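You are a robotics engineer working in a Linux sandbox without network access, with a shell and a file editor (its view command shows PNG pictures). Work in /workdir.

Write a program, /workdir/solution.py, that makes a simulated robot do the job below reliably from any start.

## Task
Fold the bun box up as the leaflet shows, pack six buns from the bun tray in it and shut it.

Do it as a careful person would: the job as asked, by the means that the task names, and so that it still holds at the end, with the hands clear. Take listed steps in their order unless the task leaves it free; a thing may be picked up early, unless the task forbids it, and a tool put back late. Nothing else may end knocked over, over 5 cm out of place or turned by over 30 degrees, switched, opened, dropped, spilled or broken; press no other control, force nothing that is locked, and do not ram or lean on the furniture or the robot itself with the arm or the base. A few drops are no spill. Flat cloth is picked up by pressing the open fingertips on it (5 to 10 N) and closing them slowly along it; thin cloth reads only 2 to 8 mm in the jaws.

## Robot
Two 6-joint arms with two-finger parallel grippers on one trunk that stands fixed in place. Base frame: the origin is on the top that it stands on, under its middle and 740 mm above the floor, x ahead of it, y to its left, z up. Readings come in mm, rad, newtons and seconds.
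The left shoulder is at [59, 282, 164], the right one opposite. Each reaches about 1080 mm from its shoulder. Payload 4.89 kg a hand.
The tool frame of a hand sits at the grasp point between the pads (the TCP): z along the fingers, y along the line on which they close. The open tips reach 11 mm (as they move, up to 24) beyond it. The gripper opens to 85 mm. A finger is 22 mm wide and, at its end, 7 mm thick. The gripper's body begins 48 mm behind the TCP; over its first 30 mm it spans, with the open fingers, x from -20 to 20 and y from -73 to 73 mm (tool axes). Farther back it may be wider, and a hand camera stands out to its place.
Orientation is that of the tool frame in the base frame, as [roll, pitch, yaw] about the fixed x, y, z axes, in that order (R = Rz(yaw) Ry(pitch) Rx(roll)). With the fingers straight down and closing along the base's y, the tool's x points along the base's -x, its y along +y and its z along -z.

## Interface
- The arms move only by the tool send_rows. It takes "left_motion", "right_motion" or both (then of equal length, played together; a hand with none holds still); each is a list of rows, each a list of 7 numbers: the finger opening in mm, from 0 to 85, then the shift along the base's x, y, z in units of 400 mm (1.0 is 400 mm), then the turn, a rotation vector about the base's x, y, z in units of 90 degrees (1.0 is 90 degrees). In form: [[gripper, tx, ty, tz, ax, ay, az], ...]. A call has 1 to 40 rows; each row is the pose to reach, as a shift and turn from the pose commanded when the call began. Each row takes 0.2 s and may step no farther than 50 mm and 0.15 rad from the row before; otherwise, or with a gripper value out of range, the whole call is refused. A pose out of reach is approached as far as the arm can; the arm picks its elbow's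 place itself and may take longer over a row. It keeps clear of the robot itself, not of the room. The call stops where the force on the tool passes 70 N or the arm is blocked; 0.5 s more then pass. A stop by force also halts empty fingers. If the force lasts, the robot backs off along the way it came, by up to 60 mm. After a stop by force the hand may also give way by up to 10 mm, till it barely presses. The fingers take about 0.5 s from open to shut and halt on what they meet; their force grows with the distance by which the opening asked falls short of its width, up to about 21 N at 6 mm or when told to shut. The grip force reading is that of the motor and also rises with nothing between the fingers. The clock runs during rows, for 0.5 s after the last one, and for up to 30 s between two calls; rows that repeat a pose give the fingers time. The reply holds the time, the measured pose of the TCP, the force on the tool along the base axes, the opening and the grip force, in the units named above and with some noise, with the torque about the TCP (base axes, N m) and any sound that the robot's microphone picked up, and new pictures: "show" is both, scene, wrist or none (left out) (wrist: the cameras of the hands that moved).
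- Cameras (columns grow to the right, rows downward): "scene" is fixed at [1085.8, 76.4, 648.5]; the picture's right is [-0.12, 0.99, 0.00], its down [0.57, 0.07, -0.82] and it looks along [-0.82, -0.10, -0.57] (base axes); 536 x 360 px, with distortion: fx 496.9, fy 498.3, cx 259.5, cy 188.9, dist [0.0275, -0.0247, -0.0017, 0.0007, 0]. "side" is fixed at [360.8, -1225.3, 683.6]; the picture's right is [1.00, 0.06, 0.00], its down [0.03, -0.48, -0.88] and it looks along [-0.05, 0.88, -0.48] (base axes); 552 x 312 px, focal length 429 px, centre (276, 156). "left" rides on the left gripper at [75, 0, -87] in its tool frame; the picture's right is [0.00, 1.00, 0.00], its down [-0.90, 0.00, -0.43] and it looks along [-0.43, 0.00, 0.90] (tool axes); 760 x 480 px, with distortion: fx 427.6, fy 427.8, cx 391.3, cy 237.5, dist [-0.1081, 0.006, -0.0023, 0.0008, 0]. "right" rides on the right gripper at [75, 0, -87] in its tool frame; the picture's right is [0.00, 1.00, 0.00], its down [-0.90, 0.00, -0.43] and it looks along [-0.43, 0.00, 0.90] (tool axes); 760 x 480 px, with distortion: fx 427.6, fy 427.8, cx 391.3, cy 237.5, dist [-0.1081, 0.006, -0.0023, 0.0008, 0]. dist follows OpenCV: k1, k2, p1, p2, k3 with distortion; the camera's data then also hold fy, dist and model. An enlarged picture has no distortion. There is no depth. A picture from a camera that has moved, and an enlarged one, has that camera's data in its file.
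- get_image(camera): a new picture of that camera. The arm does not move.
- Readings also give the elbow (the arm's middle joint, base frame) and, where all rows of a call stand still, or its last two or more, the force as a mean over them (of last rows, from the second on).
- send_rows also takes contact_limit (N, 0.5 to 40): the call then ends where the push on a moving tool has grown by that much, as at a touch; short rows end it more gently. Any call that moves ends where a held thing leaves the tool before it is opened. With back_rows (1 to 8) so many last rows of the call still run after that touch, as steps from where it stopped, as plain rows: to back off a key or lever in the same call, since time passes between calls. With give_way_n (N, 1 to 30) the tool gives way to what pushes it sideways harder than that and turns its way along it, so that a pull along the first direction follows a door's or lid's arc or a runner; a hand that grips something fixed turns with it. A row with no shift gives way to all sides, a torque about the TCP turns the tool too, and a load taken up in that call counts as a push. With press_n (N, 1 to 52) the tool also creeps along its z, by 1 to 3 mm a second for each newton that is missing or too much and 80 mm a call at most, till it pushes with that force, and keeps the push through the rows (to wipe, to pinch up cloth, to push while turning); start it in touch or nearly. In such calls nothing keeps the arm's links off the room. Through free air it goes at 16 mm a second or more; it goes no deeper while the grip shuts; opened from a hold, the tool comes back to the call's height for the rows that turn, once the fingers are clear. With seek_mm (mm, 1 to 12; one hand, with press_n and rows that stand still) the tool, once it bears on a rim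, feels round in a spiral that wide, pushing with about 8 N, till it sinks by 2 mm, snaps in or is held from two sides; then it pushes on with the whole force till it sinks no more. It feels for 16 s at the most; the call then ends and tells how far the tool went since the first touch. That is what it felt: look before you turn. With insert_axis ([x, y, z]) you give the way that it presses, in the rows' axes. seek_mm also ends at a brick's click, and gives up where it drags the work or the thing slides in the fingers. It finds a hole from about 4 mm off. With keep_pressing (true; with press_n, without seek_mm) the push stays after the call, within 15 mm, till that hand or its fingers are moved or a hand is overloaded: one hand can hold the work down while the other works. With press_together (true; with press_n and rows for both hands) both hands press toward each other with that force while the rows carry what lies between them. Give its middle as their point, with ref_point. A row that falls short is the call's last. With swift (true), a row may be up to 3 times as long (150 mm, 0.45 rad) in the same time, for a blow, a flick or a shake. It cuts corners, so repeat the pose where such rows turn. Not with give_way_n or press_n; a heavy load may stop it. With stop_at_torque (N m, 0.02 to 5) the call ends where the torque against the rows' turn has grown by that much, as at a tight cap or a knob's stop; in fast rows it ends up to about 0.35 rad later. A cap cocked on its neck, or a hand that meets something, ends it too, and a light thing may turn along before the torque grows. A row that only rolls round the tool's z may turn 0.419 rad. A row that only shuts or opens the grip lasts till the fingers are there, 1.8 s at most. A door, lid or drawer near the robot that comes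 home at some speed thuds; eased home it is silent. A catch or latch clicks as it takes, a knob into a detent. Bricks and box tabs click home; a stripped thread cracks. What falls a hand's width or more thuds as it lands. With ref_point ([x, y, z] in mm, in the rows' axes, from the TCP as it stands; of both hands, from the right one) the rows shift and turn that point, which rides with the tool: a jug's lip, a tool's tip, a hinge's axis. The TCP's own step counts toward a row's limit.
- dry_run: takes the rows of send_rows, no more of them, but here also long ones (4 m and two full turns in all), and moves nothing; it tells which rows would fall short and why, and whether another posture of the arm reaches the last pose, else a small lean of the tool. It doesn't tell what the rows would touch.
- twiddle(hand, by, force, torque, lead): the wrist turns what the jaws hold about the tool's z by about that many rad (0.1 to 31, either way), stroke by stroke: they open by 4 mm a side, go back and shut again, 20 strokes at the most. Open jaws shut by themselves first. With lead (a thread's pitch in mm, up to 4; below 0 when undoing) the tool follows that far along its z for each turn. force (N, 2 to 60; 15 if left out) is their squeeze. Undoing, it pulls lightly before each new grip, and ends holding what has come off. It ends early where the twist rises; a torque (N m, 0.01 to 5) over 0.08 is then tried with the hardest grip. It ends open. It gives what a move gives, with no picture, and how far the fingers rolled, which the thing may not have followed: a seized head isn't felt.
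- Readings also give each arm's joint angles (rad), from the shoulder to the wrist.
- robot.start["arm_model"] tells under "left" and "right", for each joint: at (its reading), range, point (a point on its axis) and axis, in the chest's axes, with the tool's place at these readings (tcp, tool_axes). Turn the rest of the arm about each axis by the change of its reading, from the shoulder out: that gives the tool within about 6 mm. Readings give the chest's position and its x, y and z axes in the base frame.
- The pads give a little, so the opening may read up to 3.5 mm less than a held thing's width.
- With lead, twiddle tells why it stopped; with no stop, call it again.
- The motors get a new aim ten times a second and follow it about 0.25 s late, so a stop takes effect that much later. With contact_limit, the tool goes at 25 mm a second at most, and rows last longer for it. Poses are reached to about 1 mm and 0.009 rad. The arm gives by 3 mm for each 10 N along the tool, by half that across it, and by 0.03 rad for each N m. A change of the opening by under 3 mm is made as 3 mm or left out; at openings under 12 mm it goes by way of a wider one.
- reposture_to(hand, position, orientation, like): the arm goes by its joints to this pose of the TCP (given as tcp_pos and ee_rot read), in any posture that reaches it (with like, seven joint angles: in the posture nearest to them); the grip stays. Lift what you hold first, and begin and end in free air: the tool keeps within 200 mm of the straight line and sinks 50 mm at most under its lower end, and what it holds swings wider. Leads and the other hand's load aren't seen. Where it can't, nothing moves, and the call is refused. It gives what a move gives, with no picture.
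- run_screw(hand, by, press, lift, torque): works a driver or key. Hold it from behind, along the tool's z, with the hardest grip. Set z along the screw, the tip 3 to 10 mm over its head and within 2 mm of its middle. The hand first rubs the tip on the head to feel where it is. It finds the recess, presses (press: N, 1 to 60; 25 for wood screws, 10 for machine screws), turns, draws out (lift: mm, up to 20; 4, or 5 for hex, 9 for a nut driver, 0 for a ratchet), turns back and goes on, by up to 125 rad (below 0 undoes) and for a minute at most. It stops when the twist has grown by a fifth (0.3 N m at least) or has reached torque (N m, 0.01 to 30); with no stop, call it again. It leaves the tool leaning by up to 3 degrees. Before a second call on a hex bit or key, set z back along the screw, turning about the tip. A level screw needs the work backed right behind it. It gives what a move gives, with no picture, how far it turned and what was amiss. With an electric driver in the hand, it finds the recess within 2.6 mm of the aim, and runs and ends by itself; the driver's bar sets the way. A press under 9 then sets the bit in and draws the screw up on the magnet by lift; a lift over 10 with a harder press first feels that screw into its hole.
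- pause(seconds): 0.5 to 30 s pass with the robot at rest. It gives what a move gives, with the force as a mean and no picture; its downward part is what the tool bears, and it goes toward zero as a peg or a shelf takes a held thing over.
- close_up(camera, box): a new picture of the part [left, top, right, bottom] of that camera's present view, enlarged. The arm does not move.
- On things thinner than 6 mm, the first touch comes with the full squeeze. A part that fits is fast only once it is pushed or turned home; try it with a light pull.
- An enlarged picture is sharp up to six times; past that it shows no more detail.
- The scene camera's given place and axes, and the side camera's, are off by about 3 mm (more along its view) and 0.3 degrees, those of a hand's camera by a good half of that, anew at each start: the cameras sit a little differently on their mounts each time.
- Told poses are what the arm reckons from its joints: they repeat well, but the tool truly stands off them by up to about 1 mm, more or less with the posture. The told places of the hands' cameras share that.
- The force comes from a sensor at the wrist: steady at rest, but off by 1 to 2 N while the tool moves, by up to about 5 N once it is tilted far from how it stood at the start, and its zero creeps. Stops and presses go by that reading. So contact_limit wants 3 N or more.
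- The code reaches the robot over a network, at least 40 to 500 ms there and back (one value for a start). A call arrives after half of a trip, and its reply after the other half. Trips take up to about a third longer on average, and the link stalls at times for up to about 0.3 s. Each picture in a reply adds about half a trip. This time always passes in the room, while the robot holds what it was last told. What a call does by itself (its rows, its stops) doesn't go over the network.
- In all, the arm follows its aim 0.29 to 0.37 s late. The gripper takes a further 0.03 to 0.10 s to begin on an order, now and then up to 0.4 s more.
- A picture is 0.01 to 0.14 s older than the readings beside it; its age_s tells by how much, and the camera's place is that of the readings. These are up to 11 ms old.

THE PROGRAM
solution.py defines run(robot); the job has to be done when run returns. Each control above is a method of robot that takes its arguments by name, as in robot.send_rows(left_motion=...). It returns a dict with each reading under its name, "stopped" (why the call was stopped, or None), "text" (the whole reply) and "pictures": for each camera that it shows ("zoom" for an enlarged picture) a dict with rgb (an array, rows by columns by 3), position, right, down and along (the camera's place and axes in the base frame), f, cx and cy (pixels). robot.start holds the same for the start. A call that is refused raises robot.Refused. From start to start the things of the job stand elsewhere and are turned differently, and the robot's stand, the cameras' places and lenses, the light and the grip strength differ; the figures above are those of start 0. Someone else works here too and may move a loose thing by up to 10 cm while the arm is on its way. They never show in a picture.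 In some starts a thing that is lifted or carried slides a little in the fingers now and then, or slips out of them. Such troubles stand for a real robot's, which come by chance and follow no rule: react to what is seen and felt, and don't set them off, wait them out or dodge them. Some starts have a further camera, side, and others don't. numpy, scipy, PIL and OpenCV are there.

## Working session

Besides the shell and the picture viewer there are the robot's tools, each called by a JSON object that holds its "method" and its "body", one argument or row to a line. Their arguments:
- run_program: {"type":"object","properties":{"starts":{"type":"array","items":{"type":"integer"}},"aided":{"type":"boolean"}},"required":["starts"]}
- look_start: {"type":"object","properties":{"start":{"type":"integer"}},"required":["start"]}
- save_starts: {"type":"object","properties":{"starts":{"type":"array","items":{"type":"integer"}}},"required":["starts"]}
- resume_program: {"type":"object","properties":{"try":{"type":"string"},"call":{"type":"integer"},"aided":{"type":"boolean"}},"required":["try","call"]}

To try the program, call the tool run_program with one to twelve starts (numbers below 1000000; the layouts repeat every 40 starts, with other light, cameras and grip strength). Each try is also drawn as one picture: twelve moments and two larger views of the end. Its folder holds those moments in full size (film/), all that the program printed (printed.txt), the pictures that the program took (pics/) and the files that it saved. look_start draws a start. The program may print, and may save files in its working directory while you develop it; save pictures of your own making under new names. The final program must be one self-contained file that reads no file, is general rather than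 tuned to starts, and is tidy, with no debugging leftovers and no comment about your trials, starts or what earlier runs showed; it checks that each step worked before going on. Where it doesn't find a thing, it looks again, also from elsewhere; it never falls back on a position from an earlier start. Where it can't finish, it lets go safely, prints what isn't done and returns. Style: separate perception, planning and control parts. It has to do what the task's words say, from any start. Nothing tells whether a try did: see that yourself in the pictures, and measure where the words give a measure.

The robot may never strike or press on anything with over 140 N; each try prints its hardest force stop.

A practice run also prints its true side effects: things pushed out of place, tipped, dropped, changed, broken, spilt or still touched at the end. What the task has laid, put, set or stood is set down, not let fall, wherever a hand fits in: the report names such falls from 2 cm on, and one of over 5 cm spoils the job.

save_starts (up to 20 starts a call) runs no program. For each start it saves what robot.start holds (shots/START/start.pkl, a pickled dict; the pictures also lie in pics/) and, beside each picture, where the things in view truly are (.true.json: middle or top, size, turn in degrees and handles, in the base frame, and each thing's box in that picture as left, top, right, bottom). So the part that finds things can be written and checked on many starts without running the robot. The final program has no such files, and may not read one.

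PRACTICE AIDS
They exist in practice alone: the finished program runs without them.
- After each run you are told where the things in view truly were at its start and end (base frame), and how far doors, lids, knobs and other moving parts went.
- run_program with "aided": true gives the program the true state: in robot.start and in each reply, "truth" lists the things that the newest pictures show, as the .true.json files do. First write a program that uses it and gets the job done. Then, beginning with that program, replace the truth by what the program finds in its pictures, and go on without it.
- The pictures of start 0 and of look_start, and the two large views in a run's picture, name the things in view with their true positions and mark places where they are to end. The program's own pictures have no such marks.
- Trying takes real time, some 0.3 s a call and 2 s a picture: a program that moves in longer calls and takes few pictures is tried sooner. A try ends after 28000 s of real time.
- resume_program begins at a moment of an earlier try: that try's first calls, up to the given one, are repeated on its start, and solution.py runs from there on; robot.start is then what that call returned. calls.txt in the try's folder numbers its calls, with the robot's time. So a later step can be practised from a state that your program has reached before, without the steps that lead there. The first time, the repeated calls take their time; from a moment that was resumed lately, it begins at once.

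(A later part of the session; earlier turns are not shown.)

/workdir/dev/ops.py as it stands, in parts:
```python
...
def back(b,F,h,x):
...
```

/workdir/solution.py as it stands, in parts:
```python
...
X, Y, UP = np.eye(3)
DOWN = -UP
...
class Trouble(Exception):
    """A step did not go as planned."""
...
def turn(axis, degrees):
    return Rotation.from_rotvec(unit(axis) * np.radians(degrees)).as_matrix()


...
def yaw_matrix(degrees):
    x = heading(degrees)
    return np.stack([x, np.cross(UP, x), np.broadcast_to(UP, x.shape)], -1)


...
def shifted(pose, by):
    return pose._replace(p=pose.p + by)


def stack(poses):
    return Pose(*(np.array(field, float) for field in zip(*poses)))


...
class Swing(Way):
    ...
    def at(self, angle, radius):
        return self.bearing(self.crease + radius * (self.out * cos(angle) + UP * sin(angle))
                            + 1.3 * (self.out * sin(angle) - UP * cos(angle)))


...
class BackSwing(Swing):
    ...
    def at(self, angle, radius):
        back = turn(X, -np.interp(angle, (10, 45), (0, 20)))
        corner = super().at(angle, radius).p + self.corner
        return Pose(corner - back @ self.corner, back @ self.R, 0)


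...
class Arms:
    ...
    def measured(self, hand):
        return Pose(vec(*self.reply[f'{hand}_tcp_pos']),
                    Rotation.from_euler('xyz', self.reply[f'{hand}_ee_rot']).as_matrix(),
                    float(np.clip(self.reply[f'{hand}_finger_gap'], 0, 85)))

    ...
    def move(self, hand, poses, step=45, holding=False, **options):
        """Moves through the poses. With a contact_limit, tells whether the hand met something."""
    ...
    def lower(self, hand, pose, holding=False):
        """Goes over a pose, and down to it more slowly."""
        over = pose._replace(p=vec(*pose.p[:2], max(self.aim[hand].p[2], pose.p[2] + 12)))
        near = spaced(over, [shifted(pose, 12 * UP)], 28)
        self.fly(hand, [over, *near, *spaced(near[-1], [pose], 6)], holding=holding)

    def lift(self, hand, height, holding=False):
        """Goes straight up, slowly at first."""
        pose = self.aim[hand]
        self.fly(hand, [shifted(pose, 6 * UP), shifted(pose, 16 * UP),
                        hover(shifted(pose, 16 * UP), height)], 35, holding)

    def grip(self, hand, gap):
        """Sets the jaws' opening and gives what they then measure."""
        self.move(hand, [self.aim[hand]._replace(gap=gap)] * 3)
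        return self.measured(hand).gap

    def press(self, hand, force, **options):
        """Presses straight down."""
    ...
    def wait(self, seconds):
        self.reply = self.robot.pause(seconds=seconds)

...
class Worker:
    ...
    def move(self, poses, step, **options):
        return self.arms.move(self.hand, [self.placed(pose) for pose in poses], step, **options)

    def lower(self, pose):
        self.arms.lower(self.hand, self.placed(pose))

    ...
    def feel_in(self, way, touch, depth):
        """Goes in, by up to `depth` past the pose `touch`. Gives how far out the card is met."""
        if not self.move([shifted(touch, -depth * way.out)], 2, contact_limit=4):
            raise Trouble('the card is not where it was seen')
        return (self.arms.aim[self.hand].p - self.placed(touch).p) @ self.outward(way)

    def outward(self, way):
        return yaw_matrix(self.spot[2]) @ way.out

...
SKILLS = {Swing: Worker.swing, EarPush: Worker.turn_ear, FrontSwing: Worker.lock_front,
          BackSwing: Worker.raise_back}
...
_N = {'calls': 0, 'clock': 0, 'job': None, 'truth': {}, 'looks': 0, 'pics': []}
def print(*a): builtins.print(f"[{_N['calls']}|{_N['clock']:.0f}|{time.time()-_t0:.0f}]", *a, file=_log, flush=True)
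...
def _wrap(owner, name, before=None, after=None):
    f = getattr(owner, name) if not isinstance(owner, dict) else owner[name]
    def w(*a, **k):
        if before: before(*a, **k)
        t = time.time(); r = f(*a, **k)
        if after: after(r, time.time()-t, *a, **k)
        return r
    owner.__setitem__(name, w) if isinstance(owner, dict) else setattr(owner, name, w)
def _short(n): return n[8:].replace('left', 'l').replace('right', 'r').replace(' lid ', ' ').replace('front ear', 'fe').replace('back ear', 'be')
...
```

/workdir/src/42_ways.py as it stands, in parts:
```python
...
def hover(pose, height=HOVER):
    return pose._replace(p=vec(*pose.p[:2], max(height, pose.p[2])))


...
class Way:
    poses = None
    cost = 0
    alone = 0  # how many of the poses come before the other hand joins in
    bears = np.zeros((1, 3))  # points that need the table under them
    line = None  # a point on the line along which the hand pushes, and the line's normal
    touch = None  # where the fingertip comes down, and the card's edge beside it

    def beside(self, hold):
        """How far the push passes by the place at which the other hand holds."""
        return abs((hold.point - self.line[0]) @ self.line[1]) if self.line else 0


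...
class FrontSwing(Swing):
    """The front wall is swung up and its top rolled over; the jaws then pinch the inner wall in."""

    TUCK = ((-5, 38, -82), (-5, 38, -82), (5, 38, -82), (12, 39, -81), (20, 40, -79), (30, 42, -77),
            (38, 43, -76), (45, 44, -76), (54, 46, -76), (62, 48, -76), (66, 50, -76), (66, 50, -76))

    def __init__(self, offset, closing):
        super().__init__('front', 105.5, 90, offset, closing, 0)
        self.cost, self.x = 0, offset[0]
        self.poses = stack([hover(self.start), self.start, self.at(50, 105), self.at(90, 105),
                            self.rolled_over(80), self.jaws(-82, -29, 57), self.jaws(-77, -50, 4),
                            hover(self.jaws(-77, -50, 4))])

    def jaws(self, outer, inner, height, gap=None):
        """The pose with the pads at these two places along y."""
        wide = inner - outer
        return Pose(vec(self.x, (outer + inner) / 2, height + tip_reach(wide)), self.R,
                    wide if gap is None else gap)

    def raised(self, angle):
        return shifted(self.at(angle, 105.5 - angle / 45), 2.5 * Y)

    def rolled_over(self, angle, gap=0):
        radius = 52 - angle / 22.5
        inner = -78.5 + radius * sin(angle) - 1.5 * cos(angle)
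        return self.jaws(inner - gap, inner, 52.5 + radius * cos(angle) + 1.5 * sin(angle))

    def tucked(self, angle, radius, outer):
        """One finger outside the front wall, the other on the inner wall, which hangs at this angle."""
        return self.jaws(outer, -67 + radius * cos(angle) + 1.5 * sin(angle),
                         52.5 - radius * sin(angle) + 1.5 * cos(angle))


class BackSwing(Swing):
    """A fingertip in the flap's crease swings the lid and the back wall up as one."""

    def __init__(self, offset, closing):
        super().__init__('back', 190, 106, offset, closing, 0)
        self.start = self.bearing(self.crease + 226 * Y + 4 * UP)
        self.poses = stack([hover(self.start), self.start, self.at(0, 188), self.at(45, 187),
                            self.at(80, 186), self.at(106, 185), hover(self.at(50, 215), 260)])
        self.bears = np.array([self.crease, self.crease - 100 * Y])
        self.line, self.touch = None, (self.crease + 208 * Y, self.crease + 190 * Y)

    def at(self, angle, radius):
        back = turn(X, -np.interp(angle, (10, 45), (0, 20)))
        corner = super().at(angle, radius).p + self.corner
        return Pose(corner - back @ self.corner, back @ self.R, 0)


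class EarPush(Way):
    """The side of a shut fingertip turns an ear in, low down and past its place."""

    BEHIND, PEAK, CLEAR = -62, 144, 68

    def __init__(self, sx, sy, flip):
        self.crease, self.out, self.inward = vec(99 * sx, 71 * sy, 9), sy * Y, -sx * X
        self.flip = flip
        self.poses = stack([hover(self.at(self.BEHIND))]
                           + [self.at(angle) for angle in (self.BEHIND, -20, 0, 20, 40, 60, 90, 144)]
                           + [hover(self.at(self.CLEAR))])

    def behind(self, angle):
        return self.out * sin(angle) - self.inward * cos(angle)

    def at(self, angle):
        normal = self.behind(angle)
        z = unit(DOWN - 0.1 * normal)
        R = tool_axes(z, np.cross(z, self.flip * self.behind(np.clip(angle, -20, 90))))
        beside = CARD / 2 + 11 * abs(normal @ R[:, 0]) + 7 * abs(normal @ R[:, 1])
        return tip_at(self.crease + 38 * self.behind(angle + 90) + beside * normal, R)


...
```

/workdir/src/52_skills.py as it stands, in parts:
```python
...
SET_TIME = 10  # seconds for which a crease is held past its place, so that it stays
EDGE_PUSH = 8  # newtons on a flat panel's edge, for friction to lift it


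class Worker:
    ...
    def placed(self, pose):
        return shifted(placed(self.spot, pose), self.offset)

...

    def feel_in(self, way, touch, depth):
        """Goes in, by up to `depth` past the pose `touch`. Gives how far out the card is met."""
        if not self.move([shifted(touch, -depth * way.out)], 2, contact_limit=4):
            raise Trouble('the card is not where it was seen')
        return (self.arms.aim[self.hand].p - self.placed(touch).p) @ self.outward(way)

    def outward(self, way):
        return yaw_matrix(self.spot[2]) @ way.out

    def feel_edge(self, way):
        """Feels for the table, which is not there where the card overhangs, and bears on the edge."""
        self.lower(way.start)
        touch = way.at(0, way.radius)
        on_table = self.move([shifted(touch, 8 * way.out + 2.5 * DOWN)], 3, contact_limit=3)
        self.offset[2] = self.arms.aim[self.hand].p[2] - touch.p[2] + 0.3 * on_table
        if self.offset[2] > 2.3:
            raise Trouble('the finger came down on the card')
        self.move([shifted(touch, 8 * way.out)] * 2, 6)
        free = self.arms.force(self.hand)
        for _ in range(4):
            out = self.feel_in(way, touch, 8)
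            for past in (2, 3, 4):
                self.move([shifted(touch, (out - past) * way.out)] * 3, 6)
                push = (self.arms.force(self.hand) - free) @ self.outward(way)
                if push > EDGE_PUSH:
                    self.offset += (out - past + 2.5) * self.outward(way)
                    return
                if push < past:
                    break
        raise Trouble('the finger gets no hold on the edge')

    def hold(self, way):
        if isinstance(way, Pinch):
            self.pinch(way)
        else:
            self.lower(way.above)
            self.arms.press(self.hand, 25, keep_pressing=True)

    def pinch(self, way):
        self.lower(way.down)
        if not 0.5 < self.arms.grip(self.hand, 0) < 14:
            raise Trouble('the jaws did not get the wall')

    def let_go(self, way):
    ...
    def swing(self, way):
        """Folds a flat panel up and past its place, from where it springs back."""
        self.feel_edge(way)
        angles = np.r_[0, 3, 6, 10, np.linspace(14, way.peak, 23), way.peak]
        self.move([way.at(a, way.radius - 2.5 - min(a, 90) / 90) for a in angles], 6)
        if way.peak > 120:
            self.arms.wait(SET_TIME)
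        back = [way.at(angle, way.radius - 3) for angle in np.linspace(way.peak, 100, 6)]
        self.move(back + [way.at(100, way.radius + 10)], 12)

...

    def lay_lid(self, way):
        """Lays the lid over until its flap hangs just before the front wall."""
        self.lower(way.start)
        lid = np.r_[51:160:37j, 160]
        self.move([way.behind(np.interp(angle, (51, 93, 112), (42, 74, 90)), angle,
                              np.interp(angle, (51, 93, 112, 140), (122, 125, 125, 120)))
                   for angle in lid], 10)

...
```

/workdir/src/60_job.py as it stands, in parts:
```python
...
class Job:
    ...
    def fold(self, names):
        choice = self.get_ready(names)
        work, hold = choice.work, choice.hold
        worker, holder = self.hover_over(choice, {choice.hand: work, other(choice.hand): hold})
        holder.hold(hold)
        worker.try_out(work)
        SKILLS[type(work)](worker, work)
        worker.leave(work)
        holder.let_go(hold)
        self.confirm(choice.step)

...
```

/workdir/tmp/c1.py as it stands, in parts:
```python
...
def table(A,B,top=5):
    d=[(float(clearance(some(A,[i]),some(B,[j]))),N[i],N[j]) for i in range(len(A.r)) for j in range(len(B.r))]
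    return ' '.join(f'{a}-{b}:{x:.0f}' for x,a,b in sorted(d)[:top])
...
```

```bash
cd /workdir && ./lg 047_start27 156 181; echo; ./lg 047_start6 168 186; echo; ./lg 047_start2 138 150; cat dev/e8.py dev/e9.py | head -80
```

```text
156 look21 fit [284.9 -58.9 50.] share 0.82 sd 1.9 ERR [-0.1 -0.9 -0.] tilt 0 0.2s {r be: 84.4,l be: 85.0,r side: 89.8,l side: 88.9,r fe: 86.9,l fe: 86.4}
157 lower l 6 [7.4 41.7 34.7] F [1.8,0.5,-1.3] g 0.0 19.5 
158 press l 5 [7.4 41.8 28.8] F [-2.0,3.2,23.4] g 0.0 13.6 
160 lower r 8 [-15.6 -194.8 29.4] F [0.5,0.2,0.4] O[-2,3,23] g 0.0 18.0 
161 feel_edge r 3 [-14.8 -194.2 21.7] F [0.5,-0.4,0.0] O[-2,3,24] g 0.0 18.1 
162 feel_edge r 2 [-14.3 -194.4 21.7] F [0.2,-0.6,-0.1] O[-2,3,23] g 0.0 18.2 
163 feel_in r 8 [-15. -186.3 22.] F [1.6,-1.1,-0.9] O[-2,3,26] g 0.0 18.0 r7: TOUCH 
164 feel_edge r 3 [-15. -186. 21.5] F [3.5,-5.5,0.4] O[-2,4,26] g 0.0 18.0 
165 feel_edge r 3 [-14.9 -185.7 21.4] F [7.4,-6.8,0.6] O[-2,3,26] g 0.0 18.2 
166 lock_front r 14 [-15. -153.4 96.] F [3.3,-2.9,0.8] O[-2,3,26] g 0.0 18.1 
167 lock_front r 22 [-14.6 -29.5 86.9] F [1.3,0.5,3.2] O[-2,3,26] g 0.0 18.4 
168 lock_front r 6 [-14.7 -53.3 84.] F [-1.6,0.3,2.5] O[-2,3,26] g 45.9 0.4 
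169 lock_front r 24 [-14.7 -54.3 52.7] F [0.5,-0.9,2.1] O[-2,4,26] g 44.1 1.2 r13: the held thing left the tool 
170 lock_front r 12 [-14.7 -61.6 30.1] F [-3.1,1.6,8.4] O[-2,3,26] g 27.6 3.8 
171 lock_front r 4 [-14.6 -64.1 30.8] F [-1.5,2.4,6.0] O[-2,3,26] g 23.7 19.0 
172 lock_front r 4 [-14.8 -66.9 30.8] F [-6.8,6.2,9.9] O[-1,2,26] g 18.9 18.1 
173 grip r 3 [-15. -66.8 30.6] F [-2.5,1.5,-1.0] O[-1,2,26] g 25.5 1.2 
174 lift r 4 [-15. -69.8 94.9] F [0.0,-0.5,-0.5] O[0,2,25] g 25.2 0.1 
175 lower r 4 [-14.9 -69.3 82.9] F [0.0,0.2,0.9] O[0,1,25] g 0.0 18.7 
176 press r 5 [-14.6 -69. 77.6] F [-3.5,-2.7,17.6] O[0,1,25] g 0.0 13.8 
176 Trying again: the front wall did not lock.
177 lift l 5 [7.2 42.1 120.] F [1.5,0.0,-1.4] O[-4,-3,21] g 0.0 19.3 
178 lift r 4 [-15. -69.3 123.5] F [-0.2,-0.1,-0.2] g 0.0 19.2 
181 look22 fit [286.3 -60.1 49.7] share 0.53 sd 2.6 ERR [-0.7 -2.1 -0.3] tilt 0 0.2s {inner wall: 47.5,wall top: 55.4,front wall: 48.7,l fe: 87.6,r be: 84.4,l be: 84.9,r fe: 87.6}
181 look22 fit [285.6 -59.1 50.] share 0.53 sd 2.6 ERR [-1.4 -1.1 0.] tilt 0 0.1s {inner wall: 47.5,wall top: 55.4,front wall: 48.7,l fe: 87.6,r be: 84.4,l be: 84.9,r fe: 87.6}
181 PLAN front right cost 19 lean 0 (array([6.9,41.9,24.9]),24) [] 0s

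168 feel_edge l 3 [15.4 -183. 21.5] F [4.9,3.1,0.5] O[-4,-1,24] g 0.0 27.8 
169 feel_edge l 3 [15.3 -182.8 22.] F [6.8,4.1,0.4] O[-4,-1,24] g 0.0 27.6 
170 feel_edge l 3 [15.2 -182.6 21.9] F [8.8,5.1,0.5] O[-4,-1,25] g 0.0 27.8 
171 lock_front l 14 [15.4 -149.8 96.5] F [3.5,3.4,1.9] O[-4,-1,24] g 0.0 27.6 
172 lock_front l 22 [14.3 -25.7 87.5] F [-0.6,1.4,3.9] O[-4,-1,24] g 0.0 27.1 
173 lock_front l 6 [14.2 -48.4 84.9] F [-0.8,-0.9,3.0] O[-4,-1,24] g 46.7 0.8 
174 lock_front l 24 [14. -55.7 40.7] F [0.9,-0.6,0.8] O[-4,-1,24] g 32.9 4.0 r18: the held thing left the tool 
175 lock_front l 8 [14.2 -59. 33.5] F [-1.8,-0.1,11.6] O[-4,-1,24] g 26.8 5.9 
176 lock_front l 4 [14.3 -61.6 33.7] F [0.2,-1.8,9.4] O[-3,0,24] g 22.4 27.0 
177 lock_front l 4 [14.3 -64.3 34.] F [-6.1,-1.8,12.9] O[-3,0,24] g 17.7 24.9 
178 grip l 3 [14.4 -64.8 34.1] F [-0.2,0.4,0.3] O[-3,0,24] g 24.9 0.1 
179 lift l 4 [14.8 -65.5 95.8] F [-0.4,0.1,0.1] O[-3,0,24] g 24.9 0.0 
180 lower l 4 [15. -65.5 83.] F [-0.4,-0.1,0.6] O[-3,0,24] g 0.0 27.1 
181 press l 5 [15. -65.3 77.6] F [-4.1,3.3,19.2] O[-3,0,24] g 0.0 24.1 heard: click,click
181 Trying again: the front wall did not lock.
182 lift l 4 [15.2 -65.9 122.5] F [-0.5,0.0,0.0] O[-3,0,24] g 0.0 27.4 
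183 lift r 5 [-6.4 42.4 120.5] F [0.5,1.0,-0.4] g 0.0 0.0 
186 look22 fit [389.1 -68.7 102.2] share 0.59 sd 2.3 ERR [3.1 0.3 0.2] tilt 0 0.2s {wall top: 87.2,inner wall: 92.0,front wall: 89.4,r fe: 89.6,l be: 84.7,r be: 85.7,l fe: 89.6}
186 look22 fit [368.3 -72.2 102.2] share 0.57 sd 3.3 ERR [-17.7 -3.2 0.2] tilt 0 0.2s {wall top: 87.2,inner wall: 92.0,front wall: 89.4,r fe: 89.6,l be: 84.7,r be: 85.7,l fe: 89.6}
186 PLAN front left cost 33 lean 0 (array([0. ,44.8,24.9]),24) [] 0s

138 lock_front r 14 [-15.4 -153.1 95.3] F [4.4,-2.1,0.4] O[-5,3,24] g 0.0 34.6 
139 lock_front r 22 [-14.7 -29.1 86.8] F [-0.6,-2.1,3.5] O[-5,2,24] g 0.0 35.1 
140 lock_front r 6 [-14.6 -52.5 83.7] F [-1.4,-1.2,2.4] O[-5,2,24] g 46.4 1.0 
141 lock_front r 24 [-14.9 -61.5 29.5] F [0.7,0.4,0.5] O[-4,2,24] g 27.3 2.6 r24: the held thing left the tool 
142 lock_front r 1 [-14.9 -61.6 29.5] F [-2.7,1.8,5.5] O[-5,2,24] g 26.9 2.0 
143 lock_front r 4 [-15.5 -68.7 30.6] F [10.3,-3.5,2.1] O[-6,1,24] g 9.4 20.0 
144 lock_front r 4 [-15.5 -69.1 30.6] F [-1.1,0.1,5.4] O[-7,1,24] g 9.4 20.4 
145 grip r 3 [-15.5 -69.1 30.7] F [-0.2,0.4,0.6] O[-7,1,24] g 25.4 0.0 
146 lift r 4 [-15.2 -69.1 95.1] F [0.4,0.7,-0.3] O[-6,1,24] g 25.4 0.1 
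147 lower r 4 [-14.5 -69.4 82.6] F [-0.2,0.2,0.4] O[-6,1,24] g 0.0 30.6 
148 press r 5 [-14.9 -69.6 78.1] F [-5.7,-2.5,18.3] O[-6,1,24] g 0.0 33.0 heard: click,click
149 lift r 5 [-15. -68.8 167.3] F [-1.0,-0.3,-0.3] O[-6,1,24] g 0.0 30.9 
150 lift l 5 [6.9 41.4 112.7] F [-1.2,-1.3,-3.5] g 0.0 31.7 
def run(robot):
    b=Bot(robot); h='left'
    F=frame(b); R=b.pose(h)[1]; R=tool(DOWN,F.y*np.sign(R[:,1]@F.y))
    def at(th,r=38,yo=-76.,dz=0,g=None):
        y=-67+r*cd(th)+1.5*sd(th); z=52.5-r*sd(th)+1.5*cd(th); gg=y-yo
        return (F.P(0,(y+yo)/2,z+dz+reach(gg)),R,gg if g is None else g)
    def do(tag,*way):
        for _ in range(4):
            b.mv(h,*way,(None,),step=4,tag=tag,show='scene')
            if not b.last['stopped'] or 'left the tool' not in b.last['stopped']: break
            way=way[-1:]
        angles(b.last)
    do('-5',at(-5,yo=-82))
    do('45',at(5,yo=-82),at(12,39,yo=-81),at(20,40,yo=-79),at(30,42,yo=-77),at(38,43),at(45,44))
    do('62',at(54,46),at(62,48),at(66,50))
    def low(z,g,y=-65): return (F.P(0,y,z+reach(16)),R,g)
    do('low',low(4.5,26,-63.5))
    do('shut',low(4.5,0,-66),(None,),(None,))
    for z,y in((7,-68),(10,-69),(13,-70),(16,-70)):
        do(f'up{z}',low(z,0,y),(None,),(None,))
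        if b.last[h+'_finger_gap']<11: break
    do('down',low(4.5,0,-70.5),(None,),(None,))
    do('open',(None,None,25))
def run(robot):
    b=Bot(robot); h='left'
    F=frame(b)
    lift(b,h,z=100); R=b.cmd[h][1]
    travel(b,h,F.P(0,-70.5,60),R,z=100)
    b.mv(h,*[(None,)]*5,press_n=20,tag='seat',show='scene');angles(b.last)
    lift(b,h,d=F.x*150); F=frame(b)
    lift(b,'right')
    drag(b,F,'right',(0,0),Frame(F.o+[50,20,0],F.yaw+15)); F=frame(b)
    lift(b,'right',d=-F.x*100)
    holder(b,F,'left',55,175,F.V(1,-1,0))
    F=frame(b)
    fold(b,'right',F.P(-55,263,0),F.y,43.5,160,-F.x,narrow=False); F=frame(b)
    fold(b,'right',F.P(-95,205,0),-F.x,44,155,-F.x); F=frame(b)
    lift(b,'left',d=F.V(50,-50,0))
    holder(b,F,'right',-50,200,F.V(-1,0,0))
    fold(b,'left',F.P(95,205,0),F.x,44,155,F.x); F=frame(b)
```

```bash
cd /workdir
cat > dev/e31.py <<'E'
def _truth(arms, tag):
    r = arms.robot.get_image(camera='scene')
    print('T', tag, {_short(t['name']): t['now'] for t in r.get('truth', []) if 'now' in t and t['name'].startswith('bun box') and ('front wall' in t['name'] or 'top' in t['name'] or 'inner' in t['name'])})
def lock_front(self, way):
    touch = way.at(0, way.radius)
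    self.lower(way.start)
    on_table = self.move([shifted(touch, 8 * way.out + 2.5 * DOWN)], 1.2, contact_limit=3)
    self.offset[2] = self.arms.aim[self.hand].p[2] - touch.p[2]
    print('offset', self.offset)
    base = self.offset.copy()
    def reset():
        p = self.arms.aim[self.hand]
        self.arms.move(self.hand, [shifted(p, 12 * self.outward(way))], 6); self.offset = base.copy()
        self.move([shifted(touch, 8 * way.out + 3 * UP), shifted(touch, 8 * way.out), shifted(touch, 8 * way.out)], 6)
        out = self.feel_in(way, touch, 8); print('out', out)
        self.offset += out * self.outward(way)
    # a: position preload, step by step
    reset()
    self.move([shifted(touch, -3.5 * way.out)] * 3, 6)
    for a in (0.5, 1, 1.5, 3, 5, 8, 12):
        self.move([way.at(a, way.radius - 3.5)] * 2, 9)
    _truth(self.arms, 'a')
    for F in (10, 14):
        reset()
        self.move([touch] * 4 + [way.at(a, way.radius) for a in (0.5, 1, 2, 3.5, 5, 7, 9, 12)], 9, press_n=F, insert_axis=list(-self.outward(way)))
        _truth(self.arms, f'press {F}')
        self.arms.move(self.hand, [self.arms.aim[self.hand]] * 3)
    raise SystemExit
SKILLS[FrontSwing] = lock_front
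_run2 = run
def run(robot):
    try: _run2(robot)
    except SystemExit: pass
E
./mkd 047_start22 176; cat dev/e31.py >> solution.py; python3 -m py_compile solution.py
```

```text
RESUME = {'call': 176, 'spot': [387.7, 107.8, 115.3], 'folds': {'left wall': 91, 'left front ear': 86, 'left back ear': 86, 'right wall': 91, 'right f
```

{"method": "resume_program", "body": {
  "try": "047_start22",
  "call": 176,
  "aided": true
}}

```text
start 22: the program ran to its end; ended at 477 s after 35 calls; force stops 0; side effects: bun box is still touched; bun box inner is still touched; picture: runs/048_start22/film.png
truly, at the start (base frame, mm): bun box middle [311.0, 159.0, 2.0], turned 121.0 degrees; bun middle [361.0, 640.0, 18.0], turned 2.0 degrees; bun box inside top [310.0, 158.0, 3.0], turned 121.0 degrees; bun middle [444.0, 480.0, 18.0], turned 94.0 degrees; bun middle [281.0, 599.0, 18.0], turned -65.0 degrees; bun middle [402.0, 560.0, 18.0], turned -132.0 degrees; bun middle [364.0, 439.0, 18.0], turned 27.0 degrees; bun middle [323.0, 519.0, 18.0], turned 161.0 degrees; bun box left front ear middle [461.0, 103.0, 2.0], turned to -0.0 degrees (shut 90.0, open 0.0); rye starter jar middle [140.0, 1095.0, 49.0], turned 90.0 degrees; wheat name plate middle [215.0, 1095.0, 28.0], turned 90.0 degrees; spelt name plate middle [270.0, 1095.0, 28.0], turned 90.0 degrees; bun box left side middle [375.0, 52.0, 2.0], turned to 0.0 degrees (shut 90.0, open 0.0); wheat starter jar middle [45.0, 1095.0, 49.0], turned 90.0 degrees; parts board middle [145.0, 1145.0, 10.0], turned 90.0 degrees; bun box wall top middle [422.0, 225.0, 2.0], turned to -0.0 degrees (shut 90.0, open 0.0)
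truly, at the end (base frame, mm): bun box middle [386.0, 108.0, 1.0], turned 115.0 degrees; bun middle [361.0, 640.0, 18.0], turned 2.0 degrees; bun box inside top [385.0, 107.0, 3.0], turned 115.0 degrees; bun middle [444.0, 480.0, 18.0], turned 94.0 degrees; bun middle [281.0, 599.0, 18.0], turned -65.0 degrees; bun middle [402.0, 560.0, 18.0], turned -132.0 degrees; bun middle [364.0, 439.0, 18.0], turned 27.0 degrees; bun middle [323.0, 519.0, 18.0], turned 161.0 degrees; bun box inner wall middle [527.0, 173.0, 17.0], turned to 7.4 degrees (shut 90.0, open 0.0); bun box back wall middle [296.0, 65.0, 2.0], turned to 0.1 degrees (shut 90.0, open 0.0); bun box wall top middle [503.0, 162.0, 8.0], turned to 7.9 degrees (shut 90.0, open 0.0); bun box right back ear middle [290.0, 141.0, 27.0], turned to 84.4 degrees (shut 90.0, open 0.0); bun box left back ear middle [350.0, 13.0, 27.0], turned to 85.4 degrees (shut 90.0, open 0.0); bun box front wall middle [477.0, 150.0, 4.0], turned to 5.8 degrees (shut 90.0, open 0.0); bun box right side middle [344.0, 198.0, 27.0], turned to 89.0 degrees (shut 90.0, open 0.0); bun box left side middle [428.0, 18.0, 27.0], turned to 89.5 degrees (shut 90.0, open 0.0)
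truly, parts that move: bun box left front ear turns from 90 (shut) to 0 (open) degrees: -0 at the start, -65.6 to 149.9 on the way, 89.3 at the end; bun box left side turns from 90 (shut) to 0 (open) degrees: 0 at the start, 0 to 156.9 on the way, 89.5 at the end; bun box wall top turns from 90 (shut) to 0 (open) degrees: -0 at the start, -0 to 7.9 on the way, 7.9 at the end; bun box inner wall turns from 90 (shut) to 0 (open) degrees: -0 at the start, -0 to 7.4 on the way, 7.4 at the end; bun box front wall turns from 90 (shut) to 0 (open) degrees: -0 at the start, -0.1 to 6.8 on the way, 5.8 at the end; bun box left back ear turns from 90 (shut) to 0 (open) degrees: 0 at the start, -65.6 to 144.6 on the way, 85.4 at the end; bun box left lid wing turns from 90 (shut) to 0 (open) degrees: 0 at the start, 0 to 0.1 on the way, 0.1 at the end; bun box back wall turns from 90 (shut) to 0 (open) degrees: -0 at the start, -0 to 0.2 on the way, 0.1 at the end
```

```bash
cd /workdir; ./lg 048_start22 183 240
```

```text
183 lower l 6 [7.3 42. 34.6] F [-0.3,0.3,0.9] g 0.0 20.0 
184 press l 5 [7.5 42.2 28.2] F [-3.5,2.7,24.8] g 0.0 15.2 
186 lower r 8 [-14.6 -194.9 29.9] F [-0.3,-0.4,-0.9] O[-4,3,25] g 0.0 20.4 
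187 lock_front r 8 [-15.5 -194.1 23.9] F [-0.5,-0.2,-0.1] O[-3,2,25] g 0.0 20.1 r8: TOUCH 
187 offset [0. 0. -0.1]
188 reset r 2 [-15.6 -206. 23.8] F [-1.6,-1.5,0.9] O[-3,2,25] g 0.0 20.2 
189 reset r 4 [-14.8 -194.8 24.1] F [0.3,0.0,-0.2] O[-3,2,25] g 0.0 20.6 
190 feel_in r 8 [-15. -187.2 24.1] F [0.6,0.1,-0.2] O[-3,2,25] g 0.0 20.4 r6: TOUCH 
190 out 0.6599568549507504
191 lock_front r 3 [-15.3 -186.3 24.6] F [7.8,3.6,-0.9] O[-4,2,25] g 0.0 20.3 
192 lock_front r 2 [-15.4 -186.3 25.7] F [6.8,2.1,-1.2] O[-4,2,25] g 0.0 20.9 
193 lock_front r 2 [-15. -186.4 26.4] F [6.1,2.2,-0.9] O[-4,2,25] g 0.0 20.2 
194 lock_front r 2 [-15.1 -186. 27.3] F [7.6,0.6,-0.3] O[-4,2,25] g 0.0 20.1 
195 lock_front r 2 [-14.8 -185.9 30.2] F [6.8,1.8,-1.2] O[-4,2,26] g 0.0 19.8 
196 lock_front r 2 [-15.4 -185.6 33.2] F [6.0,2.5,-0.5] O[-4,2,25] g 0.0 20.7 
197 lock_front r 2 [-15.1 -185. 38.6] F [5.6,0.9,-0.6] O[-4,2,25] g 0.0 20.1 
198 lock_front r 2 [-15. -183.6 45.8] F [6.8,0.4,-0.5] O[-4,2,26] g 0.0 19.8 
199 T a {inner wall: 4.9,wall top: 5.4,front wall: 6.8}
200 reset r 2 [-14.5 -193.3 44.7] F [-0.6,0.0,-0.7] O[-4,2,26] g 0.0 20.3 
201 reset r 6 [-14.7 -194.7 24.3] F [-0.5,-0.4,-0.6] O[-4,2,25] g 0.0 20.2 
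202 feel_in r 8 [-15. -187.1 24.6] F [0.8,0.0,-0.8] O[-4,2,25] g 0.0 20.6 r7: TOUCH 
202 out 0.5694180142729891
203 lock_front r 12 [-15.3 -183.1 45.3] F [5.8,2.5,0.1] O[-4,1,25] g 0.0 20.4 
204 T press 10 {inner wall: 5.2,wall top: 5.8,front wall: 6.8}
205 lock_front r 3 [-15.3 -183.1 45.6] F [5.5,2.4,0.0] O[-4,1,25] g 0.0 20.1 
206 reset r 2 [-14.7 -193.1 45.] F [-0.4,-0.3,-1.0] O[-5,1,26] g 0.0 20.4 
207 reset r 6 [-14.7 -192.9 24.1] F [0.1,-0.7,-0.8] O[-4,1,26] g 0.0 20.4 
208 feel_in r 8 [-14.9 -186.6 24.2] F [1.9,0.3,-1.0] O[-4,1,25] g 0.0 20.4 r5: TOUCH 
208 out 0.07426538028734109
209 lock_front r 12 [-15.5 -181.3 47.6] F [9.8,3.9,0.9] O[-5,0,25] g 0.0 20.4 
210 T press 14 {inner wall: 7.4,wall top: 7.9,front wall: 5.8}
211 lock_front r 3 [-15.5 -181.3 47.7] F [9.8,3.9,0.9] O[-5,0,25] g 0.0 20.4 
```

```bash
cd /workdir && python3 - <<'E'
import re
def sub(path, a, b):
    s = open(path).read(); assert s.count(a) == 1, (path, a, s.count(a)); open(path, 'w').write(s.replace(a, b))
w = 'src/42_ways.py'
sub(w, """    cost = 0
    alone = 0""", """    cost = 0
    holding = 28  # newtons with which the other hand has to press the box down
    alone = 0""")
sub(w, """    TUCK = ((-5, 38, -82), (-5, 38, -82), (5, 38, -82), (12, 39, -81), (20, 40, -79), (30, 42, -77),
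            (38, 43, -76), (45, 44, -76), (54, 46, -76), (62, 48, -76), (66, 50, -76), (66, 50, -76))
""", """    TUCK = ((-5, 38, -82), (-5, 38, -82), (5, 38, -82), (12, 39, -81), (20, 40, -79), (30, 42, -77),
            (38, 43, -76.5), (45, 44, -76.5), (52, 48, -76.5), (61, 54, -76.5), (61, 54, -76.5))
    holding = 40
""")
sub(w, """                            self.rolled_over(80), self.jaws(-82, -29, 57), self.jaws(-77, -50, 4),
                            hover(self.jaws(-77, -50, 4))])""", """                            self.rolled_over(80), self.jaws(-82, -29, 57), self.jaws(-77, -39, 5),
                            hover(self.jaws(-83, -58, 5))])""")
sub(w, """        return shifted(self.at(angle, 105.5 - angle / 45), 2.5 * Y)""",
"""        return shifted(self.at(angle, 105.5 - angle / 45), 2.5 * Y)""")
s = open(w).read()
a = s.index('class BackSwing'); b = s.index('class EarPush')
s = s[:a] + '''class BackSwing(Swing):
    """A fingertip that leans back bears on the flap, and swings the lid and the back wall up as one."""

    def __init__(self, offset, closing):
        super().__init__('back', 197, 109, offset, closing, 0)
        self.R, self.corner = turn(X, -22) @ self.R, turn(X, -22) @ self.corner
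        self.start = self.at(3, 228)
        self.poses = stack([hover(self.start), self.start, self.at(3, 197), self.at(45, 195),
                            self.at(80, 194), self.at(109, 193), hover(self.at(52, 222), 260)])
        self.bears = np.array([self.crease, self.crease - 100 * Y])
        self.line = self.touch = None


''' + s[b:]
open(w, 'w').write(s)

k = 'src/52_skills.py'
s = open(k).read()
a = s.index('    def feel_in('); b = s.index('    def pinch(')
s = s[:a] + '''    def outward(self, way):
        return yaw_matrix(self.spot[2]) @ way.out

    def feel_edge(self, way):
        """Feels for the table, which is not there where the card overhangs, and for the card's edge.

        Tells whether the card lies on the table.
        """
        touch = way.at(0, way.radius)
        self.lower(way.start)
        on_table = self.move([shifted(touch, 8 * way.out + 2.5 * DOWN)], 1.2, contact_limit=3)
        self.offset[2] = self.arms.aim[self.hand].p[2] - touch.p[2]
        if self.offset[2] > 2.3:
            raise Trouble('the finger came down on the card')
        if self.move([shifted(touch, -8 * way.out)], 1.5, contact_limit=4):
            self.offset += ((self.arms.aim[self.hand].p - self.placed(touch).p)
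                            @ self.outward(way) * self.outward(way))
        return on_table

    def bear_on_edge(self, way):
        """Brings the side of the fingertip against the card's edge, reaching a little below it.

        An edge that lies on the table is first eased off it; the crease keeps it there.
        """
        if self.feel_edge(way):
            eased = [way.at(angle, way.radius - 3) for angle in (0, 0, 0, 1, 2, 3, 3.5, 3.5)]
            self.move(eased + [way.at(angle, way.radius + 3) for angle in (3.5, 3.5, 0, 0)], 2)
        self.move([way.at(0, way.radius - 3)] * 3, 2)

    def hold(self, way, force):
        if isinstance(way, Pinch):
            self.pinch(way)
        else:
            self.lower(way.above)
            self.arms.press(self.hand, force, keep_pressing=True)

''' + s[b:]
s = s.replace("""        self.feel_edge(way)
        angles = np.r_[0, 3, 6, 10, np.linspace(14, way.peak, 23), way.peak]
        self.move([way.at(a, way.radius - 2.5 - min(a, 90) / 90) for a in angles], 6)""",
"""        self.bear_on_edge(way)
        angles = np.r_[0, 2, 5, 9, 14:way.peak:23j, way.peak]
        self.move([way.at(angle, way.radius - 3 - min(angle, 30) / 30) for angle in angles], 6)""")
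a = s.index('    def lock_front('); b = s.index('    def lay_lid(')
s = s[:a] + '''    def lock_front(self, way):
        """Raises the front wall, rolls its top over the ears and pushes the tabs into their slots."""
        self.bear_on_edge(way)
        self.move([way.raised(angle) for angle in np.r_[0, 1.5, 3, 5, 7:45:10j]], 9)
        self.offset[2] = 0
        self.move([way.raised(angle) for angle in np.r_[50:90:9j, 90]]
                  + [way.rolled_over(angle) for angle in np.r_[8:80:11j, 80]], 12)
        self.move([way.rolled_over(80, gap) for gap in (12, 22, 32, 42, 46, 46)], 45)
        self.move([way.tucked(*place) for place in way.TUCK], 4)
        self.arms.heard = ''
        self.snap_in(way)
        self.arms.grip(self.hand, 25)
        self.arms.lift(self.hand, 95)
        self.lower(way.jaws(-70.5, -70.5, 59))
        self.arms.press(self.hand, 20)
        if 'click' not in self.arms.heard:
            raise Trouble('the front wall did not lock')

    def snap_in(self, way):
        """The tabs scrape over the floor: the arm helps the jaws until the two walls lie together."""
        self.move([way.jaws(-76.5, -52, 5)] * 2 + [way.jaws(-76, -58, 5, 0)] * 4, 4)
        for push in (18, 26, 34):
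            if self.arms.measured(self.hand).gap < 11.5:
                break
            rows = [shifted(self.arms.aim[self.hand], rise * UP) for rise in np.linspace(0, 2.5, 10)]
            self.arms.move(self.hand, rows, press_n=push, insert_axis=list(self.outward(way)))
        self.move([way.jaws(-78.5, -62.5, 6, 0)] * 3, 4)

    def raise_back(self, way):
        """Takes the lid and the back wall up by the flap, and lets them spring back."""
        self.lower(way.start)
        self.move([way.at(3, way.radius)], 6)
        angles = np.r_[3, 4, 6:way.peak:27j, way.peak]
        self.move([way.at(angle, way.radius - angle / 25) for angle in angles], 15)
        self.arms.wait(SET_TIME)
        self.move([way.at(angle, way.radius - 4) for angle in np.r_[105:52:14j]]
                  + [way.at(52, way.radius + 25)], 20)

''' + s[b:]
s = s.replace("EDGE_PUSH = 8  # newtons on a flat panel's edge, for friction to lift it\n", "")
open(k, 'w').write(s)
sub('src/60_job.py', "holder.hold(hold)", "holder.hold(hold, work.holding)")
E
cat > dev/e32.py <<'E'
def _truth(arms, tag, keys=('front wall', 'top', 'inner', 'wing', 'flap', 'back wall', 'box lid', 'side')):
    T = {}
    for cam in ('scene', 'side'):
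        try: r = arms.robot.r.get_image(camera=cam); _N['calls'] += 1
        except Exception: continue
        T.update({_short(t['name']): t['now'] for t in r.get('truth', []) if 'now' in t and t['name'].startswith('bun box') and any(k in t['name'] for k in keys) and abs(t['now']) > .05})
    print('T', tag, T)
_wrap(Worker, 'bear_on_edge', None, lambda r, t, w, way: _truth(w.arms, 'borne'))
_wrap(Worker, 'snap_in', lambda w, way: _truth(w.arms, 'tucked'), lambda r, t, w, way: _truth(w.arms, 'snapped'))
MOST_TROUBLES = 2
E
./mkd 047_start22 176; cat dev/e32.py >> solution.py; python3 -m py_compile solution.py
```

```text
RESUME = {'call': 176, 'spot': [387.7, 107.8, 115.3], 'folds': {'left wall': 91, 'left front ear': 86, 'left back ear': 86, 'right wall': 91, 'right f
```

{"method": "resume_program", "body": {
  "try": "047_start22",
  "call": 176,
  "aided": true
}}

```text
start 22: the program ran to its end; ended at 977 s after 257 calls; force stops 1, the hardest at 72 N; side effects: bun box flap is still touched; picture: runs/049_start22/film.png
truly, at the start (base frame, mm): bun box middle [311.0, 159.0, 2.0], turned 121.0 degrees; bun middle [361.0, 640.0, 18.0], turned 2.0 degrees; bun box inside top [310.0, 158.0, 3.0], turned 121.0 degrees; bun middle [444.0, 480.0, 18.0], turned 94.0 degrees; bun middle [281.0, 599.0, 18.0], turned -65.0 degrees; bun middle [402.0, 560.0, 18.0], turned -132.0 degrees; bun middle [364.0, 439.0, 18.0], turned 27.0 degrees; bun middle [323.0, 519.0, 18.0], turned 161.0 degrees; bun box left front ear middle [461.0, 103.0, 2.0], turned to -0.0 degrees (shut 90.0, open 0.0); rye starter jar middle [140.0, 1095.0, 49.0], turned 90.0 degrees; wheat name plate middle [215.0, 1095.0, 28.0], turned 90.0 degrees; spelt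 name plate middle [270.0, 1095.0, 28.0], turned 90.0 degrees; bun box left side middle [375.0, 52.0, 2.0], turned to 0.0 degrees (shut 90.0, open 0.0); wheat starter jar middle [45.0, 1095.0, 49.0], turned 90.0 degrees; parts board middle [145.0, 1145.0, 10.0], turned 90.0 degrees; bun box wall top middle [422.0, 225.0, 2.0], turned to -0.0 degrees (shut 90.0, open 0.0)
truly, at the end (base frame, mm): bun box middle [500.0, 162.0, 2.0], turned 116.0 degrees; bun middle [501.0, 93.0, 17.0], turned 121.0 degrees; bun box inside top [498.0, 162.0, 3.0], turned 116.0 degrees; bun middle [449.0, 203.0, 17.0], turned -3.0 degrees; bun middle [463.0, 143.0, 17.0], turned 66.0 degrees; bun middle [546.0, 119.0, 17.0], turned 107.0 degrees; bun middle [496.0, 225.0, 17.0], turned -158.0 degrees; bun middle [518.0, 169.0, 17.0], turned -95.0 degrees; bun box lid middle [430.0, 129.0, 102.0], turned to 67.5 degrees (shut 90.0, open 0.0); bun box lid flap middle [476.0, 151.0, 160.0], turned to 73.5 degrees (shut 90.0, open 0.0); bun box left lid wing middle [488.0, 53.0, 96.0], turned to 92.3 degrees (shut 90.0, open 0.0); bun box back wall middle [418.0, 123.0, 21.0], turned to 48.7 degrees (shut 90.0, open 0.0); bun box left back ear middle [465.0, 68.0, 27.0], turned to 87.3 degrees (shut 90.0, open 0.0); bun box right lid wing middle [406.0, 222.0, 96.0], turned to 89.4 degrees (shut 90.0, open 0.0); bun box right back ear middle [404.0, 195.0, 27.0], turned to 86.7 degrees (shut 90.0, open 0.0); bun box left side middle [543.0, 73.0, 27.0], turned to 90.2 degrees (shut 90.0, open 0.0)
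truly, parts that move: bun box left front ear turns from 90 (shut) to 0 (open) degrees: -0 at the start, -0 to 90 on the way, 89.6 at the end; bun box left side turns from 90 (shut) to 0 (open) degrees: 0 at the start, 0 to 90.4 on the way, 90.2 at the end; bun box wall top turns from 90 (shut) to 0 (open) degrees: -0 at the start, -0 to 97.3 on the way, 84.2 at the end; bun box right front ear turns from 90 (shut) to 0 (open) degrees: 84.6 at the start, 84.6 to 89.6 on the way, 89.6 at the end; bun box front wall turns from 90 (shut) to 0 (open) degrees: 0.1 at the start, 0.1 to 90.5 on the way, 89.5 at the end; bun box right side turns from 90 (shut) to 0 (open) degrees: 89 at the start, 88.2 to 90.1 on the way, 89.7 at the end; bun box right back ear turns from 90 (shut) to 0 (open) degrees: 84.5 at the start, 84.3 to 90.1 on the way, 86.7 at the end; bun box inner wall turns from 90 (shut) to 0 (open) degrees: 0 at the start, 0 to 109 on the way, 94.9 at the end
```

```bash
cd /workdir; ./sum 049; ./lg 049_start22 186 212 | cut -c1-170; ./lg 049_start22 212 440 ' T |rather|raise_back|swing'| cut -c1-200
```

```text
== 049_start22 [433|977|770] END fr-r@176 lwi-r@212 fl-r@236 rwi-l@258 ba-r@281 bu-l@300 bu-l@312 bu-l@324 bu-l@336 bu-l@349 bu-l@362 li-l@374 
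  !lid has not stayed. @404
  li-l@407 
  !box has been moved. @412
  li-l@415 
  !left hand: stopped in row 28 (left hand): force on tool passed its limit at 72 N (readings are from after stop @433
  
  !Not done: left hand: stopped in row 28 (left hand): force on tool passed its limit at 72 N (readings are from  @433
 
186 lower r 8 [-14.9 -194.8 29.7] F [0.0,-0.1,-1.1] O[-6,4,41] g 0.0 20.3 
187 feel_edge r 7 [-14.9 -194.9 24.2] F [-0.1,-0.2,-0.3] O[-6,4,41] g 0.0 20.3 r7: TOUCH 
188 feel_edge r 11 [-14.9 -187.5 24.3] F [1.1,0.9,-0.6] O[-6,4,41] g 0.0 20.8 r8: TOUCH 
189 bear_on_edge r 18 [-15. -190.1 24.] F [-0.1,-0.4,-0.3] O[-6,4,41] g 0.0 20.2 
190 bear_on_edge r 5 [-15.6 -186.6 24.5] F [6.0,2.8,-0.7] O[-5,3,40] g 0.0 20.2 
192 T borne {inner wall: 1.1,wall top: 1.0,back wall: 0.2,front wall: 0.6,r side: 89.0,l side: 89.5}
193 lock_front r 14 [-15.4 -154.1 97.6] F [1.3,0.4,-2.0] O[-6,3,41] g 0.0 20.8 
194 lock_front r 22 [-15.1 -31.2 87.] F [0.9,-0.6,3.0] O[-5,3,40] g 0.0 20.1 
195 lock_front r 6 [-15.5 -54. 83.8] F [-1.5,-1.0,2.2] O[-5,3,41] g 46.8 0.8 
196 lock_front r 21 [-15.5 -57.6 28.7] F [-3.3,-1.5,1.1] O[-4,3,41] g 38.0 1.9 
198 T tucked {inner wall: 47.1,front wall: 89.1,wall top: 97.3,back wall: 0.2}
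199 snap_in r 7 [-15.5 -66.6 29.5] F [-1.6,-2.3,3.4] O[-4,3,40] g 19.6 19.3 
200 snap_in r 10 [-15.2 -73.2 30.] F [-14.0,-8.3,1.2] O[-1,3,40] g 9.2 20.7 
201 snap_in r 3 [-15.3 -73.3 30.] F [-8.4,-5.7,0.6] O[-1,4,40] g 9.5 20.4 
203 T snapped {inner wall: 108.2,front wall: 89.9,wall top: 72.0,back wall: 0.2}
204 grip r 3 [-15.3 -73.1 30.2] F [-0.1,-0.4,-0.6] O[0,3,40] g 25.2 0.0 
205 lift r 4 [-15.3 -76. 96.2] F [-0.1,-0.5,-1.0] O[0,3,40] g 25.2 0.1 
206 lower r 4 [-14.6 -71.8 82.8] F [-0.1,-0.1,-0.5] O[0,3,40] g 0.0 18.1 
207 press r 5 [-14.8 -72.3 78.3] F [-2.2,-2.8,18.3] O[-1,3,40] g 0.0 15.2 heard: click,click
208 lift r 5 [-15. -71.3 165.7] F [0.2,-0.5,-1.2] O[0,3,40] g 0.0 17.9 
209 lift l 5 [6.4 41.7 110.2] F [-0.7,0.0,-0.5] g 0.0 19.6 
212 look2 fit [387.5 108.9 115.3] share 0.96 sd 1.9 ERR [-0.5 -0.1 -0.7] tilt 0 0.2s {r be: 84.4,wall top: 84.3,l be: 85.4,r side: 90.1,inner wall: 94.8,front wall: 89.5,
212 rather 1.00
212 PLAN left wing right cost 3 lean 0 (array([28.5,216.5,26.5]),12) [] 1s
212 rather 1.00
225 bear_on_edge r 16 [-151.9 220. 24.] F [0.0,-0.8,-0.5] O[-5,4,27] g 0.0 17.7 
226 bear_on_edge r 5 [-149. 220.1 24.2] F [4.6,-9.8,0.7] O[-5,4,27] g 0.0 15.7 
228 T borne {l wing: 1.4,lid flap: 0.1,r wing: 0.2,back wall: -0.1,l side: 90.4}
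229 swing r 28 [-70.3 220.2 44.3] F [0.0,-1.9,2.3] O[-4,4,27] g 0.0 15.1 
231 swing r 8 [-97.5 220.6 78.7] F [0.3,-0.2,-0.9] O[-4,4,27] g 0.0 18.3 
236 rather 0.97
248 bear_on_edge r 16 [-35.2 319.2 24.1] F [0.1,-0.3,-0.2] O[-4,4,28] g 0.0 17.7 
249 bear_on_edge r 5 [-35.2 315.6 24.] F [-6.1,-2.4,0.1] O[-4,4,28] g 0.0 15.5 
251 T borne {lid flap: 0.9,lid: 0.2,back wall: -0.1,l wing: 92.4,r wing: 0.2,l side: 90.4}
252 swing r 28 [-35. 265.9 62.5] F [-2.9,0.1,1.5] O[-2,4,28] g 0.0 15.4 
253 swing r 8 [-34.9 266.7 77.] F [0.2,0.2,-0.3] O[-2,4,28] g 0.0 18.2 
258 rather 0.95
270 bear_on_edge l 16 [151.4 220.1 23.5] F [0.1,-0.2,1.4] O[-6,-5,28] g 0.0 19.7 
271 bear_on_edge l 5 [148.2 220.2 23.7] F [-4.1,9.4,3.9] O[-6,-5,28] g 0.0 14.8 
273 T borne {lid: 0.1,r wing: 1.4,lid flap: 53.3,l wing: 92.3,back wall: -0.1,r side: 90.0}
274 swing l 28 [69. 220.1 43.8] F [-1.0,1.3,3.3] O[-5,-5,28] g 0.0 15.1 
276 swing l 8 [96.2 219.8 78.4] F [0.0,0.6,0.4] O[-4,-3,27] g 0.0 20.2 
281 rather 0.91
291 raise_back r 6 [-29.3 290.3 29.2] F [-0.6,0.1,0.0] g 0.0 15.7 
292 raise_back r 30 [-29.2 31.2 203.2] F [-0.1,0.4,3.2] g 0.0 15.1 
294 raise_back r 16 [-29.3 230.9 193.6] F [0.4,1.1,-0.3] g 0.0 17.4 
300 rather 0.84
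404 rather -0.31
```

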